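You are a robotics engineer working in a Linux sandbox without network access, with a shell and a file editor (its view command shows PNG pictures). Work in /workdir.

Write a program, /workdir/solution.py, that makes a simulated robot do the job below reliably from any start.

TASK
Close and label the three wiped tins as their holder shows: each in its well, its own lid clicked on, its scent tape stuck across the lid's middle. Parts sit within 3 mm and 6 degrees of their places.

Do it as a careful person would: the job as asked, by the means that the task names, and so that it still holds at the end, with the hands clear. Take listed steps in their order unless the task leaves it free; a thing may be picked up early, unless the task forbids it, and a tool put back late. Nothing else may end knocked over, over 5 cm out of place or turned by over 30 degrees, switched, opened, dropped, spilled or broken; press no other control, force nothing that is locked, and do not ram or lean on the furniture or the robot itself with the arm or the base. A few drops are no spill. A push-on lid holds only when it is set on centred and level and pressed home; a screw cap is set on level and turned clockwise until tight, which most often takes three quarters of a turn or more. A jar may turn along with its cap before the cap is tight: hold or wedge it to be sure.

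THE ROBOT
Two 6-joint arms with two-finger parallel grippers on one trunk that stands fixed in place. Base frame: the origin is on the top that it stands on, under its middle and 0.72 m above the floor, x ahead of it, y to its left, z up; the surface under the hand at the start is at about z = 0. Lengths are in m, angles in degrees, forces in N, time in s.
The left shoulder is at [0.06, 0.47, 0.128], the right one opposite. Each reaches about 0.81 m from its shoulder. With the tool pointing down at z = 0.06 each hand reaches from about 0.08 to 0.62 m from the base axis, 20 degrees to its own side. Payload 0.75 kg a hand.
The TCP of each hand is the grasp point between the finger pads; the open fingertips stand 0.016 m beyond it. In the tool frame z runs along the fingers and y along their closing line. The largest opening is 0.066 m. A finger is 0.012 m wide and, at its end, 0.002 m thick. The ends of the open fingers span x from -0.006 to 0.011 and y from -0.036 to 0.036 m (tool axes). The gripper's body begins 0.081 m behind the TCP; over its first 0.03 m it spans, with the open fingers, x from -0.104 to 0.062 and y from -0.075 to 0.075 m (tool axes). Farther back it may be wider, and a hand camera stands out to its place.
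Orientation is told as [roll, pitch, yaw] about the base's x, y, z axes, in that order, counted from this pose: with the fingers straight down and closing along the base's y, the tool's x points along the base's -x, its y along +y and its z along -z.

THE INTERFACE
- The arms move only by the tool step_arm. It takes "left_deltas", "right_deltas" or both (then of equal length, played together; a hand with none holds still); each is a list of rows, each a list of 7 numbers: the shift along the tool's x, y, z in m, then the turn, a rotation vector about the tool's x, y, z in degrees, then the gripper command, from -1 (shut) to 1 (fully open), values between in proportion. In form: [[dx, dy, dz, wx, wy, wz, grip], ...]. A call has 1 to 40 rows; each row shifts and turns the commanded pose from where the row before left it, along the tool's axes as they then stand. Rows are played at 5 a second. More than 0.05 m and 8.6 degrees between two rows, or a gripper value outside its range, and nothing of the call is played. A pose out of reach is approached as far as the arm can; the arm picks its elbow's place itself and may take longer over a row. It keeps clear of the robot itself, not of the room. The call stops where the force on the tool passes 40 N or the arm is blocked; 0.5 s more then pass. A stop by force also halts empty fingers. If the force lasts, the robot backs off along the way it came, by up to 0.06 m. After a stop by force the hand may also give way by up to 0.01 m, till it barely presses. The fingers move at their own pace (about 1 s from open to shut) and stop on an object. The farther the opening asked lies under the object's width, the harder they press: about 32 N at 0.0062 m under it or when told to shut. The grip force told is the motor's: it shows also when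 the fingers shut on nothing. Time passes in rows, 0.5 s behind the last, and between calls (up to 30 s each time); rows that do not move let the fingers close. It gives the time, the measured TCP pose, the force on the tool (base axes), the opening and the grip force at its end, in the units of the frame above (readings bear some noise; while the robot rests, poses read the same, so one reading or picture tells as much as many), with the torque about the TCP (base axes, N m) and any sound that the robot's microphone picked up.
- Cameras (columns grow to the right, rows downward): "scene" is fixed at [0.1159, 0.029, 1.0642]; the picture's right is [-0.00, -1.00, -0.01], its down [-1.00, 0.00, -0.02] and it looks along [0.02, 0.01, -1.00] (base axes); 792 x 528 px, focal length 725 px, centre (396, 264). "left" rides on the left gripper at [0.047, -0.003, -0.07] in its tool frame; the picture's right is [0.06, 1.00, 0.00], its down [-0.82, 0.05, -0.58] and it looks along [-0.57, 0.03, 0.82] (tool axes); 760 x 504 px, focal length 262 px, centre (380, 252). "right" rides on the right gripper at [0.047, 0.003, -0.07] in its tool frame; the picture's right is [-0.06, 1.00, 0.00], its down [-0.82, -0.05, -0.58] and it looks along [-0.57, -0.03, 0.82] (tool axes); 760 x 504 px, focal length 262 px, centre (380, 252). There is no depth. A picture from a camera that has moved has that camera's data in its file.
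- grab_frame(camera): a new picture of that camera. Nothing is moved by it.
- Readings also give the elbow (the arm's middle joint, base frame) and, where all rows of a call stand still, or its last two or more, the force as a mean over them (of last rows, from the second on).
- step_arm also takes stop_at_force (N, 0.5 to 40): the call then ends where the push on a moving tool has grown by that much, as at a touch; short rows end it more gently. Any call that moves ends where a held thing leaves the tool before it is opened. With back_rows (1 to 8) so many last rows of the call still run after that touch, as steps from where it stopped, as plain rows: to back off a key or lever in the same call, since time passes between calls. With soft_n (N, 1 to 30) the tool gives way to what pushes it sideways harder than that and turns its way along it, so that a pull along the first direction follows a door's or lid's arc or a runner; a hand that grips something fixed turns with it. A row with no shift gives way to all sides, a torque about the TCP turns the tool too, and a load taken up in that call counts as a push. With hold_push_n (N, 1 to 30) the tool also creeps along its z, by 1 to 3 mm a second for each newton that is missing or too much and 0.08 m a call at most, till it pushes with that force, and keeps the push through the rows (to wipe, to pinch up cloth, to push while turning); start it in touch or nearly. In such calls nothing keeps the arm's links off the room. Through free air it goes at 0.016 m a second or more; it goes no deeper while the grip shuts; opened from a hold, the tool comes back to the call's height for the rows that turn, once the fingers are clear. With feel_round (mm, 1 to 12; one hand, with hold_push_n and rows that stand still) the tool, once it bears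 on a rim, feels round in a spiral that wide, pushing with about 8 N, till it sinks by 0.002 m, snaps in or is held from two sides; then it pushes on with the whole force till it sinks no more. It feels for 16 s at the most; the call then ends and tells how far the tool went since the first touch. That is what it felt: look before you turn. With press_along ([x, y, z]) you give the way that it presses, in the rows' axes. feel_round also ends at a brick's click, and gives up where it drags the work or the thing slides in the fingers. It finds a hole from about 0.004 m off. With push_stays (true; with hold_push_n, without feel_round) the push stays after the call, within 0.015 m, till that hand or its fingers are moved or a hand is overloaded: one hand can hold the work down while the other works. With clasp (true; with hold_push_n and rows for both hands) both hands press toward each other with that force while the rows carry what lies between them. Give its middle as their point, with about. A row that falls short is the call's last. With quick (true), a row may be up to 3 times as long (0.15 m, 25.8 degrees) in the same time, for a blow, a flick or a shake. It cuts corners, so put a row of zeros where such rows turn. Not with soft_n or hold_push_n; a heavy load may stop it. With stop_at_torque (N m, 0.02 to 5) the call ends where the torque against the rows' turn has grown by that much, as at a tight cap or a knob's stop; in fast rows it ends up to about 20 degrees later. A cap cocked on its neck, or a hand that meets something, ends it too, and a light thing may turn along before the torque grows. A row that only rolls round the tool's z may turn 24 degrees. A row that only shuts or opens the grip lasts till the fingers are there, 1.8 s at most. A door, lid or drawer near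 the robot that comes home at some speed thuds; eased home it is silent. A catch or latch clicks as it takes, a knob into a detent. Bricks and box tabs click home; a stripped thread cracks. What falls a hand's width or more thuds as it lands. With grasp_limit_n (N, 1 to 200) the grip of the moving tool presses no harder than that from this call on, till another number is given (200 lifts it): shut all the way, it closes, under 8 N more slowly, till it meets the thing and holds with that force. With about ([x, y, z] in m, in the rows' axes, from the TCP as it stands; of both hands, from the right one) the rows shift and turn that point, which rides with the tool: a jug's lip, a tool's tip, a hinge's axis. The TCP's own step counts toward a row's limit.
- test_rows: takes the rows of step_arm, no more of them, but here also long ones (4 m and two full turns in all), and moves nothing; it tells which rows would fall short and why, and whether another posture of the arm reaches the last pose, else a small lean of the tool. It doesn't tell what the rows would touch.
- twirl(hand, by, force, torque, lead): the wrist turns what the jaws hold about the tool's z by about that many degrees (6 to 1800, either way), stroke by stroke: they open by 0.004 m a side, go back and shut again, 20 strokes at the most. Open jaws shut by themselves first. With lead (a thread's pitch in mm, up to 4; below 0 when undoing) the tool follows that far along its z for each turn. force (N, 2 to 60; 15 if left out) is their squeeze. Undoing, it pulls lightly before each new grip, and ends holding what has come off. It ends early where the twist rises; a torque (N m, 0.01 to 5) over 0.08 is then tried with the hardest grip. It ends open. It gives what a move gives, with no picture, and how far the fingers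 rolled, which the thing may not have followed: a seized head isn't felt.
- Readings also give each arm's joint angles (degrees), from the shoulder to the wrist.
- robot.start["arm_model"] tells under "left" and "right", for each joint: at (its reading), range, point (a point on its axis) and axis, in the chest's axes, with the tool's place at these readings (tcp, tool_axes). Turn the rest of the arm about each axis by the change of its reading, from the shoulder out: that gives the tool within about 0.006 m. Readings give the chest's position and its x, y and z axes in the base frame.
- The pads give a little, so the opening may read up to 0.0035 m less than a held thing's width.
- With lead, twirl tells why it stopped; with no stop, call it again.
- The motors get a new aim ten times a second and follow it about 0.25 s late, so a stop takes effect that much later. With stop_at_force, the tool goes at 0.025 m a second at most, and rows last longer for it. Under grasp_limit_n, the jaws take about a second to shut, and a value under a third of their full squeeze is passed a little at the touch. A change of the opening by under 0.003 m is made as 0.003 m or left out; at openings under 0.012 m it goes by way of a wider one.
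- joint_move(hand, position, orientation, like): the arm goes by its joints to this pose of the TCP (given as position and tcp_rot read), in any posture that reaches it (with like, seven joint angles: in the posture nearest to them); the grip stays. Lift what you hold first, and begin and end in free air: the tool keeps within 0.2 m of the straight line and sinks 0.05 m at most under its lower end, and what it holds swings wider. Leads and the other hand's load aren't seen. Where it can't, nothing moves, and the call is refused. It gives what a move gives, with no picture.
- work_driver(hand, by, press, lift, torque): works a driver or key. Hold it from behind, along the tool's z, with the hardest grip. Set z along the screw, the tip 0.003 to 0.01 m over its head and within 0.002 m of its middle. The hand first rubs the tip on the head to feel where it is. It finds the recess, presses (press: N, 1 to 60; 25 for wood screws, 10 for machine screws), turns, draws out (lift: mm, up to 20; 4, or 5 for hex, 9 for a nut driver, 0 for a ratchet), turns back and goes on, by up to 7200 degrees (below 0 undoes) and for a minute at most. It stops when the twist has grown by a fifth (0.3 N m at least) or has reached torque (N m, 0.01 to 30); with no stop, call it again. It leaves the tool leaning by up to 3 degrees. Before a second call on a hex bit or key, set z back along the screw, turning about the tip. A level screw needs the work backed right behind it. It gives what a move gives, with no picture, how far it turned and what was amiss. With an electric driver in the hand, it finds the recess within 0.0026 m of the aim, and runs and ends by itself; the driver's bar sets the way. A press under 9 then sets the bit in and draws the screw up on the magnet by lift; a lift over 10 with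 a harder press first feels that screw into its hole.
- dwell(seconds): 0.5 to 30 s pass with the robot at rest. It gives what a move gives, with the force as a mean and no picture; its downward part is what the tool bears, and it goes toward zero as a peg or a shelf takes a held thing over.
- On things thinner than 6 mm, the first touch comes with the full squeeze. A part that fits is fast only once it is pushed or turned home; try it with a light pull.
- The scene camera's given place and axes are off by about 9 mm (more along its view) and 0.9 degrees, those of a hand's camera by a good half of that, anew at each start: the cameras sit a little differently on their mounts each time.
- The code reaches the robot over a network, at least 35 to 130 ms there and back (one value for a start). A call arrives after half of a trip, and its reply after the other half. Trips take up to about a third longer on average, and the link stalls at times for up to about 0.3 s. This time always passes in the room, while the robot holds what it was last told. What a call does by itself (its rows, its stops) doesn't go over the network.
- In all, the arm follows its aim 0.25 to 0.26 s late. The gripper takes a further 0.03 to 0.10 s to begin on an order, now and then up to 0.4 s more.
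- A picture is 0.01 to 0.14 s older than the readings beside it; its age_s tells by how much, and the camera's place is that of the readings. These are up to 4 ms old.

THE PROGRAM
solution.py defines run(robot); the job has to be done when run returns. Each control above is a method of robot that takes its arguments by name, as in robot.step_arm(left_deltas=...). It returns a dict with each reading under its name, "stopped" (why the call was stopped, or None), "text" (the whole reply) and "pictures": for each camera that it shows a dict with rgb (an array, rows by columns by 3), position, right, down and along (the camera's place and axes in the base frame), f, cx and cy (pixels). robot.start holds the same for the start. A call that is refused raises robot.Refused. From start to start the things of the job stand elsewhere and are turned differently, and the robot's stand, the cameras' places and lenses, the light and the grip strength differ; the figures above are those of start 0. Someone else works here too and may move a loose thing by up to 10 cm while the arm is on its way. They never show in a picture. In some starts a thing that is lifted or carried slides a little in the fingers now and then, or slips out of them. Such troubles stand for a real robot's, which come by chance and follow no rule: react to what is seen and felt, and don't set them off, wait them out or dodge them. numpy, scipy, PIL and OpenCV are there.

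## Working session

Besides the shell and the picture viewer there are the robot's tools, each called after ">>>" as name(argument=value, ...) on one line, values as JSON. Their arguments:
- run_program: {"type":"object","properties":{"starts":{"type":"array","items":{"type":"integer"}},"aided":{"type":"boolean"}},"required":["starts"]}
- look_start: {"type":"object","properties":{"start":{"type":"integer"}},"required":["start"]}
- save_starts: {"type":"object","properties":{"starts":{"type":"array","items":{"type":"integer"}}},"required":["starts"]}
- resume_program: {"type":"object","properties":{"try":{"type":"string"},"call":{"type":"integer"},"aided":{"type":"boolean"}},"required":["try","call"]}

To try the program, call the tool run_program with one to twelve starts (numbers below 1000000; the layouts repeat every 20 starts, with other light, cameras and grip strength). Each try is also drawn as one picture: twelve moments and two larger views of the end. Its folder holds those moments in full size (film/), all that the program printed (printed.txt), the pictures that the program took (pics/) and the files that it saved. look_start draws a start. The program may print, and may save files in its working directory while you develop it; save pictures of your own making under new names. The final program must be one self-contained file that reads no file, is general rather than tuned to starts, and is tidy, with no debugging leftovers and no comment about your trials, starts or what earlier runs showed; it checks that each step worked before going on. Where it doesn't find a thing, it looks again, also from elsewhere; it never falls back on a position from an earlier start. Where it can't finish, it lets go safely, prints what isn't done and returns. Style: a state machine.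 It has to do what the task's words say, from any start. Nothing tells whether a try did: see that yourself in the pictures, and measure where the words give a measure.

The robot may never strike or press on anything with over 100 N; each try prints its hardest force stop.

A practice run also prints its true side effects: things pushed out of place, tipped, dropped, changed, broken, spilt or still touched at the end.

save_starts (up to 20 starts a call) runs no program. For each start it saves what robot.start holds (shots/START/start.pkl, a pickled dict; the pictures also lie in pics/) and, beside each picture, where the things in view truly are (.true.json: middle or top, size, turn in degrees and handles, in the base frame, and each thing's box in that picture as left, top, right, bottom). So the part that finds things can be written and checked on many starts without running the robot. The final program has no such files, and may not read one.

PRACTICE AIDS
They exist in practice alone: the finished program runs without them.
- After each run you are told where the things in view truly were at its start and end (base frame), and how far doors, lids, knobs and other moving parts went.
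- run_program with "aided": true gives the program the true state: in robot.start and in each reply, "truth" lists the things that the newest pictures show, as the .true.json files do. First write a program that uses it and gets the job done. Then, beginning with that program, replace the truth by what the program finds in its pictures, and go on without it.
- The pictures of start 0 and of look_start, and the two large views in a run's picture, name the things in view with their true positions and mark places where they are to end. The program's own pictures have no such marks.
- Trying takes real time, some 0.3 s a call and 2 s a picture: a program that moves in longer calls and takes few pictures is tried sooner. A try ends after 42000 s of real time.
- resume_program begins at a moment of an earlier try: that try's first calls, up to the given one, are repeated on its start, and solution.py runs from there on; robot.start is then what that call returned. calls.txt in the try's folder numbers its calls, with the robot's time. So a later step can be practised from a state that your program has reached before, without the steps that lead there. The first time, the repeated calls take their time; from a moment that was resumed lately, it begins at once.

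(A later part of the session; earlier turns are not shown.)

```bash
cd /workdir && ls src dev && wc -l src/* && cat dev/build.sh && cat src/p1*.py src/p2*.py
```

```text
dev:
R.py
S.py
V.py
a1.py
a2.py
a3.py
a4.py
b1.py
b2.py
b3.py
b4.py
b5.py
b6.py
b7.py
b8.py
b9.py
build.sh
c1.py
c2.py
crop.py
d1.py
d2.py
d3.py
d4.py
dbg.py
e1.py
e10.py
e11.py
e12.py
e13.py
e14.py
e15.py
e16.py
e17.py
e18.py
e19.py
e2.py
e20.py
e21.py
e3.py
e4.py
e5.py
e6.py
e7.py
e8.py
e9.py
ed.py
f1.py
g1.py
h1.py
k1.py
k2.py
k3.py
k4.py
k5.py
lib0.py
m1.py
m10.py
m11.py
m12.py
m13.py
m14.py
m15.py
m16.py
m17.py
m18.py
m19.py
m2.py
m20.py
m21.py
m22.py
m23.py
m24.py
m25.py
m26.py
m27.py
m28.py
m29.py
m3.py
m30.py
m4.py
m5.py
m6.py
m7.py
m8.py
m9.py
mont.py
n1.py
n10.py
n11.py
n2.py
n3.py
n4.py
n5.py
n6.py
n7.py
n8.py
n9.py
old
plot.py
show.py
t1.py
vis0.py
x0.py
x1.py
x2.py

src:
p1_geom.py
p2_vision.py
p3_arm.py
p4_scene.py
p5_job.py
  145 src/p1_geom.py
  420 src/p2_vision.py
  256 src/p3_arm.py
  275 src/p4_scene.py
  481 src/p5_job.py
 1577 total
#!/bin/sh
# build.sh [experiment files...]
cd /workdir
python3 - "$@" <<'PY'
import glob,sys
open('solution.py','w').write('\n\n'.join(open(f).read() for f in sorted(glob.glob('src/p*.py'))+sys.argv[1:]))
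PY
python3 -m py_compile solution.py
"""Close and label three tins as their holder shows.

The left hand seats each tin and clicks its lid on, the right hand brings the tape, and the left hand rubs it down.
The arms' readings are some millimetres and degrees off, so every fine move is made from a hand camera's picture:
edge models of the things are fitted to it, and a Kalman filter learns the arms' errors along with the things' places.
"""
import collections
import itertools

import cv2
import numpy as np
from scipy.spatial.transform import Rotation

UP = np.array([0.0, 0.0, 1.0])
DOWNWARD = np.diag([-1.0, 1.0, -1.0])      # tool axes with the fingers straight down
TIP = np.array([0.0032, 0.0, 0.016])       # middle of the fingertips, from the TCP
GRIPPER_BODY = [(x, side * y, z) for side in (-1, 1) for x, y, z in (      # corners of the rail, the motor and the camera
    (0.013, 0.075, -0.081), (-0.027, 0.075, -0.081), (-0.104, 0.025, -0.095), (0.062, 0.022, -0.07))]
OPEN = 0.066
TRAVEL = 0.1                               # height of the left fingertips on the way, when empty
CLEAR = 0.125                              # height of the fingertips that clears the block too
CARRY = 0.062                              # height of a carried tin's or lid's bottom

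HOLDER_TOP, HOLDER_HALF = 0.022, (0.125, 0.05)
WELL_X, WELL_Y, WELL_RADIUS, WELL_FLOOR = (-0.08, 0.0, 0.08), 0.0127, 0.0293, 0.010
LEGEND_X, LEGEND_Y = 0.1228, (-0.0477, -0.0233)
DOT_X, DOT_Y = -0.0277, -0.0355            # a legend's colour dot, from its well's x
TRAY_FLOOR = 0.004
TIN_TOP, LID_TOP = 0.048, 0.050            # of a tin in its well, open and closed
NECK_RADIUS = 0.0275
GROOVE_WALLS = 0.02345, 0.02505            # radii of the two lines that a lid's groove shows as
LID_OUTLINE = 0.0286                       # radius at which a lid's rounded top seems to end
BLOCK_TOP, BLOCK_X = 0.0703, 0.027         # the block's middle lies that far along from a tape's
TAPE_LENGTH, TAPE_WIDTH = 0.048, 0.018


class Trouble(Exception):
    """A step didn't work; the message says how."""


# ---------------------------------------------------------------- geometry

def turn(vector):
    return Rotation.from_rotvec(vector).as_matrix()


def about(axis, degrees):
    return Rotation.from_euler(axis, degrees, degrees=True).as_matrix()


def rotvec(matrix):
    return Rotation.from_matrix(matrix).as_rotvec()


def skew(v):
    return np.array([[0, -v[2], v[1]], [v[2], 0, -v[0]], [-v[1], v[0], 0]])


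def norm(v):
    return float(np.linalg.norm(v))


def orthonormal(columns):
    u, _, vt = np.linalg.svd(np.array(columns, float).T)
    return u @ vt


class Pose:
    """A position and axes. A twist is a shift and a rotation vector about the position, both in the outer frame."""

    def __init__(self, p=(0, 0, 0), R=np.eye(3)):
        self.p, self.R = np.array(p, float), np.array(R, float)

    def __matmul__(self, other):
        return Pose(self.p + self.R @ other.p, self.R @ other.R)

    def __call__(self, points):
        return np.asarray(points, float) @ self.R.T + self.p

    def inverse(self):
        return Pose(-self.R.T @ self.p, self.R.T)

    def shifted(self, shift):
        return Pose(self.p + shift, self.R)

    def twisted(self, twist):
        return Pose(self.p + twist[:3], turn(twist[3:]) @ self.R)

    def twist_to(self, other):
        return np.r_[other.p - self.p, rotvec(other.R @ self.R.T)]

    @property
    def yaw(self):
        return float(np.degrees(np.arctan2(self.R[1, 0], self.R[0, 0])))

    @property
    def tilt(self):
        return float(np.degrees(np.arccos(np.clip(self.R[2, 2], -1, 1))))


def flat(x, y, z, yaw=0.0):
    return Pose((x, y, z), about("z", yaw))


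def hand_at(tips, axes):
    """The TCP's pose that puts the fingertips there."""
    return Pose(tips, axes) @ Pose(-TIP)


def downward(yaw=0.0, pitch=0.0, roll=0.0):
    return about("xyz", [roll, pitch, yaw]) @ DOWNWARD


class Chain:
    """An arm's kinematics, from its six joints to the TCP."""

    def __init__(self, model, chest):
        self.used = [i for i, axis in enumerate(model["axis"]) if np.any(axis)]
        axes = np.array(model["axis"])[self.used]
        self.axes = axes / np.linalg.norm(axes, axis=1, keepdims=True)
        self.points = np.array(model["point"])[self.used] + chest
        self.rest = np.radians(model["at"])[self.used]
        self.limits = np.radians(model["range"])[self.used].T
        self.tool = Pose(np.array(model["tcp"]) + chest, orthonormal(model["tool_axes"]))

    def forward(self, q):
        """The TCP's pose, its Jacobian, and the joints' places."""
        link, axes, points = Pose(), [], []
        for axis, point, R in zip(self.axes, self.points, turn(self.axes * (q - self.rest)[:, None])):
            axes.append(link.R @ axis)
            points.append(link(point))
            link = link @ Pose(point - R @ point, R)
        tcp, axes, points = link @ self.tool, np.array(axes), np.array(points)
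        return tcp, np.vstack([np.cross(axes, tcp.p - points).T, axes.T]), points

    def inverse(self, goal, q):
        """The joints nearest to q for that pose of the TCP, and the error left."""
        for _ in range(40):
            tcp, J, _ = self.forward(q)
            error = tcp.twist_to(goal)
            if norm(error) < 1e-6:
                break
            step = np.linalg.solve(J.T @ J + 1e-5 * np.eye(6), J.T @ error)
            q = q + step / max(1.0, np.abs(step).max() / 0.3)
        return q, norm(error)
# ---------------------------------------------------------------- edge models

class Edges:
    """Points on a thing's edges with their tangents; sign is +1 where the left side is the brighter, 0 if unknown."""

    def __init__(self, points, tangents, sign=0):
        self.points, self.tangents = points, tangents
        self.sign = np.zeros(len(points)) + sign

    def __add__(self, other):
        return Edges(np.vstack([self.points, other.points]), np.vstack([self.tangents, other.tangents]),
                     np.r_[self.sign, other.sign])

    def __getitem__(self, keep):
        return Edges(self.points[keep], self.tangents[keep], self.sign[keep])

    def placed(self, pose):
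        return Edges(pose(self.points), self.tangents @ pose.R.T, self.sign)

    def tolerance(self, pixel_size):
        """How many pixels a point that was found may lie off the model."""
        return 0.8

    def find(self, view, pose, reach):
        """For each point the best step in the picture across it: pixel, normal, whether found, whether in view."""
        pixels, along, normal = view.outline(self.placed(pose))
        offsets = np.arange(-reach - 1, reach + 1.01, 0.5)
        slope = view.slopes(pixels[:, None] + normal[:, None] * offsets[None, :, None], along)
        strength = np.linalg.norm(slope, axis=2) * (self.sign[:, None] * slope.sum(2) >= 0)
        offset, score = best_peak(strength, offsets[1:-1], reach)
        visible = view.sees(pose(self.points))
        return pixels + normal * offset[:, None], normal, visible & (score > 0.12), visible


class Ring(Edges):
    """A narrow round band that is full of edges and has smooth ground on both sides: a tin's rim, a lid's groove."""

    def __init__(self, inner, outer):
        middle = circle((inner + outer) / 2, 90)
        super().__init__(middle.points, middle.tangents)
        self.radius, self.half = (inner + outer) / 2, (outer - inner) / 2

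    def tolerance(self, pixel_size):
        return max(0.9, 0.6 * self.half / pixel_size)

    def find(self, view, pose, reach):
        _, along, normal = view.outline(self.placed(pose))
        pixel = view.pixel_size(pose.p)
        half = round(2 * self.half / pixel + 2.5)
        kernel = np.r_[np.full(6, -0.6 / 6), np.full(2 * half + 1, 1 / (2 * half + 1)), np.full(4, -0.4 / 4), 0, 0]
        steps = np.arange(-round(2 * reach) - half - 7, round(2 * reach) + half + 8) / 2
        across = view.project(pose(self.points[:, None] * (1 + steps * pixel / self.radius)[None, :, None]))
        power = np.square(view.slopes(across, along)).sum(2)
        busy = power / (power + max(6 * np.median(power[:, :6]), 0.01))
        response = cv2.filter2D(busy, -1, kernel[None].astype(np.float32))[:, half + 6:-half - 6]
        offset, score = best_peak(response, steps[half + 7:-half - 7], 1.5 * reach)
        visible = view.sees(pose(self.points))
        target = view.project(pose(self.points * (1 + offset * pixel / self.radius)[:, None]))
        return target, normal, visible & (score > 0.15), visible


def best_peak(strength, offsets, reach):
    """For each row the place of its best peak, with a liking for those near the middle, and its height."""
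    peaks = (strength[:, 1:-1] >= strength[:, :-2]) & (strength[:, 1:-1] > strength[:, 2:])
    score = peaks * strength[:, 1:-1] * np.exp(-0.5 * (offsets[1:-1] / reach) ** 2)
    best, each = score.argmax(1) + 1, np.arange(len(strength))
    before, top, after = (strength[each, best + k] for k in (-1, 0, 1))
    return offsets[best] + 0.25 * (before - after) / np.minimum(before - 2 * top + after, -1e-6), score.max(1)


def line(a, b, count, sign=0):
    a, b = np.array(a, float), np.array(b, float)
    share = (np.arange(count)[:, None] + 0.5) / count
    return Edges(a + (b - a) * share, np.tile((b - a) / norm(b - a), (count, 1)), sign)


def circle(radius, count, centre=(0, 0, 0)):
    angle = np.arange(count) * 2 * np.pi / count
    cos, sin = np.cos(angle), np.sin(angle)
    return Edges(np.c_[cos, sin, 0 * cos] * radius + centre, np.c_[-sin, cos, 0 * cos])


def rectangle(x0, x1, y0, y1, along, across, sign):
    return (line((x0, y0, 0), (x1, y0, 0), along, sign) + line((x1, y0, 0), (x1, y1, 0), across, sign)
            + line((x1, y1, 0), (x0, y1, 0), along, sign) + line((x0, y1, 0), (x0, y0, 0), across, sign))


def holder_edges():
    x, y = HOLDER_HALF
    edges = rectangle(-LEGEND_X, LEGEND_X, *LEGEND_Y, 60, 14, 1) + line((x, y, 0), (-x, y, 0), 60)
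    edges += line((x, -0.02, 0), (x, y, 0), 24) + line((-x, y, 0), (-x, -0.02, 0), 24)
    for well in WELL_X:
        edges += circle(WELL_RADIUS, 56, (well, WELL_Y, 0))
    return edges


def finger_corners(side, width):
    """A finger's two tip corners in the tool frame, and the ways its outer and inner edges run back from them."""
    y = side * (width / 2 + 0.0001)
    return (np.array([0.0084, y, 0.016]), np.array([-0.002, y, 0.016]),
            np.array([0.178, side * 0.517, -1]), np.array([-0.353, side * 0.097, -1]))


def finger_edges(side, width):
    a, b, outer, inner = finger_corners(side, width)
    return (line(a + outer * 0.028, a + outer * 0.002, 30, -side) + line(a + (b - a) * 0.12, b + (a - b) * 0.12, 14, -side)
            + line(b + inner * 0.002, b + inner * 0.045, 30, -side))


def bent_tape(slope, height):
    """Side view of a tape that is held by one third and rests on its far end: its ends and creases, from the held end on.

    The held third has this slope and ends at this height; the origin is where the tape's middle will lie.
    """
    angles = np.radians(slope - np.outer(np.linspace(0, slope, 200), [0, 1, 1.53])).clip(0)
    angles = angles[np.argmin(abs(np.sin(angles[:, 1:]).sum(1) * TAPE_LENGTH / 3 - height))]
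    steps = np.c_[-np.cos(angles), 0 * angles, np.sin(angles)] * TAPE_LENGTH / 3
    return np.cumsum(np.vstack([(TAPE_LENGTH / 2, 0, 0), steps[::-1]]), 0)[::-1]


HOLDER_EDGES = holder_edges()
TAPE_EDGES = rectangle(-TAPE_LENGTH / 2, TAPE_LENGTH / 2, -TAPE_WIDTH / 2, TAPE_WIDTH / 2, 32, 16, 1)

Part = collections.namedtuple("Part", "ring radius height grip_depth")
PARTS = {"tin": Part(Ring(0.0264, 0.0272), 0.028, 0.038, 0.021), "lid": Part(Ring(0.0229, 0.025), 0.029, 0.012, 0.009)}


# ---------------------------------------------------------------- pictures

class Fit:
    """A fitted pose, the information matrix of its twist, and how many of the edge points in view agree with it."""

    def __init__(self, pose, information, agreeing, visible):
        self.pose, self.information, self.agreeing, self.visible = pose, information, agreeing, visible
        self.quality = agreeing / max(visible, 1)


def grid(half_x, half_y, step):
    """The x and the y of evenly spaced points round the origin."""
    return np.meshgrid(*(np.arange(-round(half / step), round(half / step) + 1) * step for half in (half_x, half_y)))


def standardised(rows):
    """Rows without their mean and of unit length, so that their products are correlations."""
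    rows = rows - rows.mean(-1, keepdims=True)
    return rows / (np.linalg.norm(rows, axis=-1, keepdims=True) + 1e-9)


def sample(image, pixels, interpolation=cv2.INTER_LINEAR):
    pixels = np.clip(pixels, -99, 9999).astype(np.float32)
    return cv2.remap(image, pixels[..., 0], pixels[..., 1], interpolation)


class View:
    """A picture, its camera's pose, and a mask of the pixels that are free of the robot and of things in front."""

    def __init__(self, picture):
        self.rgb = np.ascontiguousarray(picture["rgb"], np.uint8)
        self.image = cv2.GaussianBlur(np.sqrt(self.rgb.astype(np.float32) + 4), (0, 0), 0.7)
        self.camera = Pose(picture["position"], orthonormal([picture[k] for k in ("right", "down", "along")]))
        self.focal, self.centre = picture["f"], np.array([picture["cx"], picture["cy"]]) - 0.5
        self.free = np.pad(np.ones(np.subtract(self.rgb.shape[:2], 8), np.uint8), 4)

    def project(self, points):
        local = (np.asarray(points) - self.camera.p) @ self.camera.R
        return local[..., :2] / np.maximum(local[..., 2:], 1e-3) * self.focal + self.centre

    def pixel_size(self, point):
        return float((point - self.camera.p) @ self.camera.R[:, 2]) / self.focal

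    def hide(self, points, margin=3):
        hull = cv2.convexHull(np.clip(self.project(points), -9999, 9999).astype(np.int32))
        cv2.fillConvexPoly(self.free, hull, 0)
        cv2.polylines(self.free, [hull], True, 0, 2 * margin + 1)

    def sees(self, points):
        return sample(self.free, self.project(points)[None], cv2.INTER_NEAREST)[0] > 0

    def plan(self, pose, half_x, half_y, step):
        """The picture as it falls on the pose's xy plane (columns along x, rows along y), and where that is valid."""
        x, y = grid(half_x, half_y, step)
        pixels = self.project(pose(np.dstack([x, y, 0 * x])))
        magnified = self.focal * step / norm(pose.p - self.camera.p)
        rgb = cv2.GaussianBlur(self.rgb, (0, 0), 0.4 * magnified) if magnified > 1.5 else self.rgb
        return sample(rgb, pixels).astype(np.float32), sample(self.free, pixels, cv2.INTER_NEAREST)

    def outline(self, edges):
        """The edge points' pixels, with the directions along the edge and to its left."""
        pixels = self.project(edges.points)
        along = self.project(edges.points + edges.tangents * 1e-4) - pixels
        along /= np.linalg.norm(along, axis=1, keepdims=True) + 1e-12
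        return pixels, along, np.c_[along[:, 1], -along[:, 0]]

    def slopes(self, across, along):
        """The picture's slope on lines of pixels that cross an edge, half a pixel apart."""
        profile = sum(sample(self.image, across + k * along[:, None], cv2.INTER_CUBIC) for k in (-1, 0, 1)) / 3
        return profile[:, 2:] - profile[:, :-2]

    def fit(self, edges, pose, sigma, reaches, prior=None):
        """Move the pose until the edges lie on the picture's; sigma is how far each twist part may leave the prior."""
        prior, stiffness = prior or pose, np.diag(1 / np.square(sigma))
        for reach in reaches:
            target, normal, found, visible = edges.find(self, pose, reach)
            if found.sum() < 12:
                return Fit(pose, np.zeros((6, 6)), 0, visible.sum())
            target, normal, local_points = target[found], normal[found], edges.points[found]
            for round_ in range(4):
                points = pose(local_points)
                error = ((self.project(points) - target) * normal).sum(1)
                local = (points - self.camera.p) @ self.camera.R
                gradient = np.c_[normal, -(normal * local[:, :2]).sum(1) / local[:, 2]] * self.focal / local[:, 2:]
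                gradient = gradient @ self.camera.R.T
                J = np.c_[gradient, np.cross(points - pose.p, gradient)]
                scale = max(reach / (2 + 1.5 * round_), 0.5)
                weight = 1 / (scale ** 2 + error ** 2) / 8      # neighbouring points err alike
                information = J.T @ (J * weight[:, None])
                pull = J.T @ (weight * error) + stiffness @ prior.twist_to(pose)
                pose = pose.twisted(-np.linalg.solve(information + stiffness, pull))
        agreeing = np.exp(-(error / edges.tolerance(self.pixel_size(pose.p))) ** 2).sum()
        return Fit(pose, information, float(agreeing), visible.sum())


def spread(shift, height, tilt, yaw):
    return np.array([shift, shift, height, np.radians(tilt), np.radians(tilt), np.radians(yaw)])


def correlate(image, valid, template):
    """Normalised correlation of a template with the valid part of an image, for each place of the template's middle."""
    def total(a, b):
        return cv2.filter2D(a, -1, b, borderType=cv2.BORDER_CONSTANT)

    valid, ones = valid.astype(np.float32), np.ones(template.shape[:2], np.float32)
    count = np.maximum(total(valid, ones), 1)
    product = image_power = template_power = 0
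    for a, b in zip(cv2.split(image), cv2.split(template)):
        a = (a - a.mean()) * valid
        sum_a, sum_b = total(a, ones), total(valid, b)
        product += total(a, b) - sum_a * sum_b / count
        image_power += total(a * a, ones) - sum_a ** 2 / count
        template_power += total(valid, b * b) - sum_b ** 2 / count
    return product / np.sqrt(np.maximum(image_power, 1e-2) * np.maximum(template_power, 1e-2)) * (count / ones.size) ** 0.3


def peaks_of(score, count, apart):
    """The best local maxima of a score map: value, and column and row from the map's middle."""
    rows, columns = np.nonzero(score >= cv2.dilate(score, np.ones((2 * apart + 1, 2 * apart + 1))))
    order = np.argsort(-score[rows, columns])[:count]
    middle = (np.array(score.shape[::-1]) - 1) / 2
    return [(float(score[rows[i], columns[i]]), np.array([columns[i], rows[i]]) - middle) for i in order]


def shade_and_warmth(rgb):
    """Two channels that tell the things apart under any light: log brightness, and red against blue."""
    log = np.log(rgb + 12)
    return np.dstack([log.mean(2), log[..., 0] - log[..., 2]]).astype(np.float32)


def paint(half_x, half_y, step, ground, patches):
    """A plan view in shade and warmth: a ground, and patches given as a test on x and y with their colour."""
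    x, y = grid(half_x, half_y, step)
    rgb = np.zeros(x.shape + (3,), np.float32) + ground
    for inside, colour in patches:
        rgb[inside(x, y)] = colour
    return shade_and_warmth(rgb)


WOOD, DARK_WOOD, PAPER, WRITING, LINER = (175, 120, 70), (95, 65, 50), (195, 185, 180), (150, 142, 138), (105, 108, 108)


def legend_template(step):
    """The holder's paper strip, which stays in view when tins stand in the wells."""
    return paint(HOLDER_HALF[0] + 0.012, 0.023, step, WOOD, [
        (lambda x, y: (abs(x) < HOLDER_HALF[0]) & (y + DOT_Y > -HOLDER_HALF[1]), DARK_WOOD),
        (lambda x, y: (abs(x) < LEGEND_X) & (abs(y) < LEGEND_Y[1] - DOT_Y), PAPER)])


def tape_template(step):
    """A tape that sticks out over the block's edge."""
    return paint(0.034, 0.019, step, WOOD, [
        (lambda x, y: x > -0.003, LINER),
        (lambda x, y: (abs(x) < TAPE_LENGTH / 2) & (abs(y) < TAPE_WIDTH / 2), PAPER),
        (lambda x, y: (abs(x) < 0.015) & (abs(y) < 0.005), WRITING)])


def search_plan(view, template, guess, reach, yaws, step, count=1):
    """Poses near the guess at which the template best matches the picture's plan view, best first, with their scores."""
    template = cv2.GaussianBlur(template, (0, 0), 1.0)
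    half_y, half_x = np.array(template.shape[:2]) * step / 2
    found = []
    for yaw in yaws:
        frame = guess @ flat(0, 0, 0, yaw)
        rgb, valid = view.plan(frame, half_x + reach, half_y + reach, step)
        score = correlate(cv2.GaussianBlur(shade_and_warmth(rgb), (0, 0), 1.0), cv2.erode(valid, np.ones((3, 3))), template)
        rows, columns = np.array(template.shape[:2]) // 2
        for value, place in peaks_of(score[rows:-rows, columns:-columns], count, 4):
            found.append((value, frame @ Pose((*place * step, 0))))
    return best_apart(found, count, 0.02)


def best_apart(found, count, apart):
    """The best of these scores and poses, without those that lie near a better one."""
    kept = []
    for score, pose in sorted(found, key=lambda item: -item[0]):
        if len(kept) < count and all(norm((pose.p - other.p)[:2]) > apart for _, other in kept):
            kept.append((score, pose))
    return kept


def calibrate_mount(pictures, tcp, width):
    """The hand camera's true pose in the tool frame, from the open fingers' outline; None if they aren't made out.

    The brightest value of each pixel over several pictures sets the black fingers off from any ground.
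    """
    view = View(dict(pictures[-1], rgb=np.max([picture["rgb"] for picture in pictures], 0)))
    view.camera = tcp.inverse() @ view.camera
    edges = finger_edges(-1, width) + finger_edges(1, width)
    level = cv2.GaussianBlur(np.log(view.rgb.max(2).astype(np.float32) + 15), (0, 0), 1.5)
    step = 4 * view.outline(edges)[2] * edges.sign[:, None]
    across, guesses = np.arange(-0.028, 0.028, 0.001), []
    for depth in np.arange(-0.028, 0.028, 0.002):
        shifts = np.stack(np.meshgrid(across, across, depth), -1).reshape(-1, 1, 3) @ view.camera.R.T
        pixels = view.project(edges.points + shifts)
        score = np.minimum(sample(level, pixels + step) - sample(level, pixels - step), 0.7).sum(1)
        guesses.append((score.max(), Pose(shifts[score.argmax(), 0])))
    fits = [view.fit(edges, guess, spread(0.02, 0.02, 0.4, 0.4), (8, 6, 4, 3, 2), Pose())
            for _, guess in sorted(guesses, key=lambda item: -item[0])[:5]]
    best = max(fits, key=lambda fit: fit.agreeing)
    return best.pose.inverse() @ view.camera if best.quality > 0.75 else None


def finger_body(side, width):
    """Points whose hull holds a finger, as far as its own camera sees it."""
    a, b, outer, inner = finger_corners(side, width)
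    thick = np.array([0, side * 0.002, 0])
    return np.array([a, b, a + thick, b + thick, a + outer * 0.06, b + inner * 0.095, b + inner * 0.095 + thick * 30])


def ring_scores(view, frame, ring, half, step):
    """For each place in the frame's plane, how well the picture's edges run round it as this ring's would."""
    border = round(0.032 / step)
    rgb, valid = view.plan(frame, half + border * step, half + border * step, step)
    valid = cv2.erode(valid, np.ones((3, 3))).astype(np.float32)
    smooth = cv2.GaussianBlur(np.sqrt(rgb + 4), (0, 0), 0.7)
    gx, gy = cv2.Sobel(smooth, -1, 1, 0) / 8, cv2.Sobel(smooth, -1, 0, 1) / 8
    weight = valid / ((gx * gx + gy * gy).sum(2) + 0.02)
    x, y = grid(border * step, border * step, step)
    radius, angle = np.hypot(x, y), np.arctan2(y, x)
    band = np.exp(-0.5 * (np.maximum(abs(radius - ring.radius) - ring.half, 0) / (0.7 * step)) ** 2)

    def total(image, kernel):
        return cv2.filter2D(image, -1, (kernel / band.sum()).astype(np.float32))[border:-border, border:-border]

    score = total((gx * gx - gy * gy).sum(2) * weight, band * np.cos(2 * angle))
    score += total((2 * gx * gy).sum(2) * weight, band * np.sin(2 * angle))
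    return score / np.sqrt(np.maximum(total(valid, band), 0.3))


def fit_ring(view, ring, guess):
    """Fit a ring that is level, or else one that is tilted if that agrees clearly better."""
    level = view.fit(ring, guess, spread(0.003, 0.002, 0.7, 1), (4, 3, 2))
    tilted = view.fit(ring, level.pose, spread(0.003, 0.002, 10, 1), (4, 4, 3, 2), guess)
    return tilted if tilted.quality > level.quality + 0.1 else level


def lid_middle(view, guess):
    """The exact middle of a level lid's top, within a few millimetres of the guess.

    Round the right middle each sector shows the groove's two walls, dark or glinting, and a step at the outline.
    """
    step, half = 0.0002, 0.036
    shade = shade_and_warmth(view.plan(Pose(guess), half, half, step)[0])[..., 0]
    radii = np.arange(0.021, 0.0304, 0.0003)
    inner = radii < 0.0268
    walls = np.linalg.qr(standardised(np.exp(-0.5 * (np.subtract.outer(GROOVE_WALLS, radii[inner]) / 0.0004) ** 2)).T)[0]
    outline = standardised(np.tanh((radii[~inner] - LID_OUTLINE) / 0.0005))[:, None]
    spokes = (circle(1, 180).points[:, None, :2] * radii[:, None]).reshape(-1, 2)
    best = np.zeros(2)
    for reach, pace in ((0.0045, 0.00025), (0.0003, 0.0001)):
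        shifts = best + np.dstack(grid(reach, reach, pace)).reshape(-1, 2)
        sectors = sample(shade, (spokes + shifts[:, None] + half) / step).reshape(len(shifts), 45, 4, -1).mean(2)
        score = sum(np.linalg.norm(standardised(sectors[..., part]) @ shapes, axis=2) ** 4
                    for part, shapes in ((inner, walls), (~inner, outline)))
        best = shifts[score.sum(1).argmax()]
    return guess + (*best, 0)


def cylinder(top, part):
    """Points round a tin or lid whose top has this pose."""
    rim = circle(part.radius, 24).points
    return top(np.vstack([rim, rim - UP * part.height]))


def colour_at(views, pose, half):
    """The median shade and warmth of a square, over the views that see it."""
    plans = [view.plan(pose, half, half, half / 8) for view in views]
    seen = np.vstack([shade_and_warmth(rgb)[valid > 0] for rgb, valid in plans])
    return np.median(seen, 0) if len(seen) else np.full(2, 9.0)


def word_at(view, pose, half_x, half_y):
    """The writing on a patch of paper, brought to a standard size and strength, and its log width over height."""
    grey = view.plan(pose, half_x, half_y, 0.0003)[0].mean(2)
    ink = np.maximum(0.8 - grey / np.percentile(grey, 80), 1e-6)
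    moments = cv2.moments(ink)
    middle = np.array([moments["m10"], moments["m01"]]) / moments["m00"]
    size = np.sqrt(np.array([moments["mu20"], moments["mu02"]]) / moments["m00"])
    standard = np.dstack(np.meshgrid(np.linspace(-2, 2, 96), np.linspace(-2, 2, 32)))
    ink = cv2.GaussianBlur(sample(ink, middle + standard * size), (0, 0), 2.0)
    return standardised(ink.ravel()), np.log(size[0] / size[1])


def word_likeness(a, b):
    return float(a[0] @ b[0]) - (a[1] - b[1]) ** 2


def degraded(fit, camera, shift, along, tilt):
    """A fit's information, allowing for errors of the model: a shift, a share of the distance, and a tilt in degrees."""
    ray = np.r_[fit.pose.p - camera.p, 0, 0, 0] * along
    noise = np.diag(np.square(spread(shift, shift, tilt, 0.3 * tilt))) + np.outer(ray, ray)
    return np.linalg.solve(np.eye(6) + fit.information @ noise, fit.information)
```

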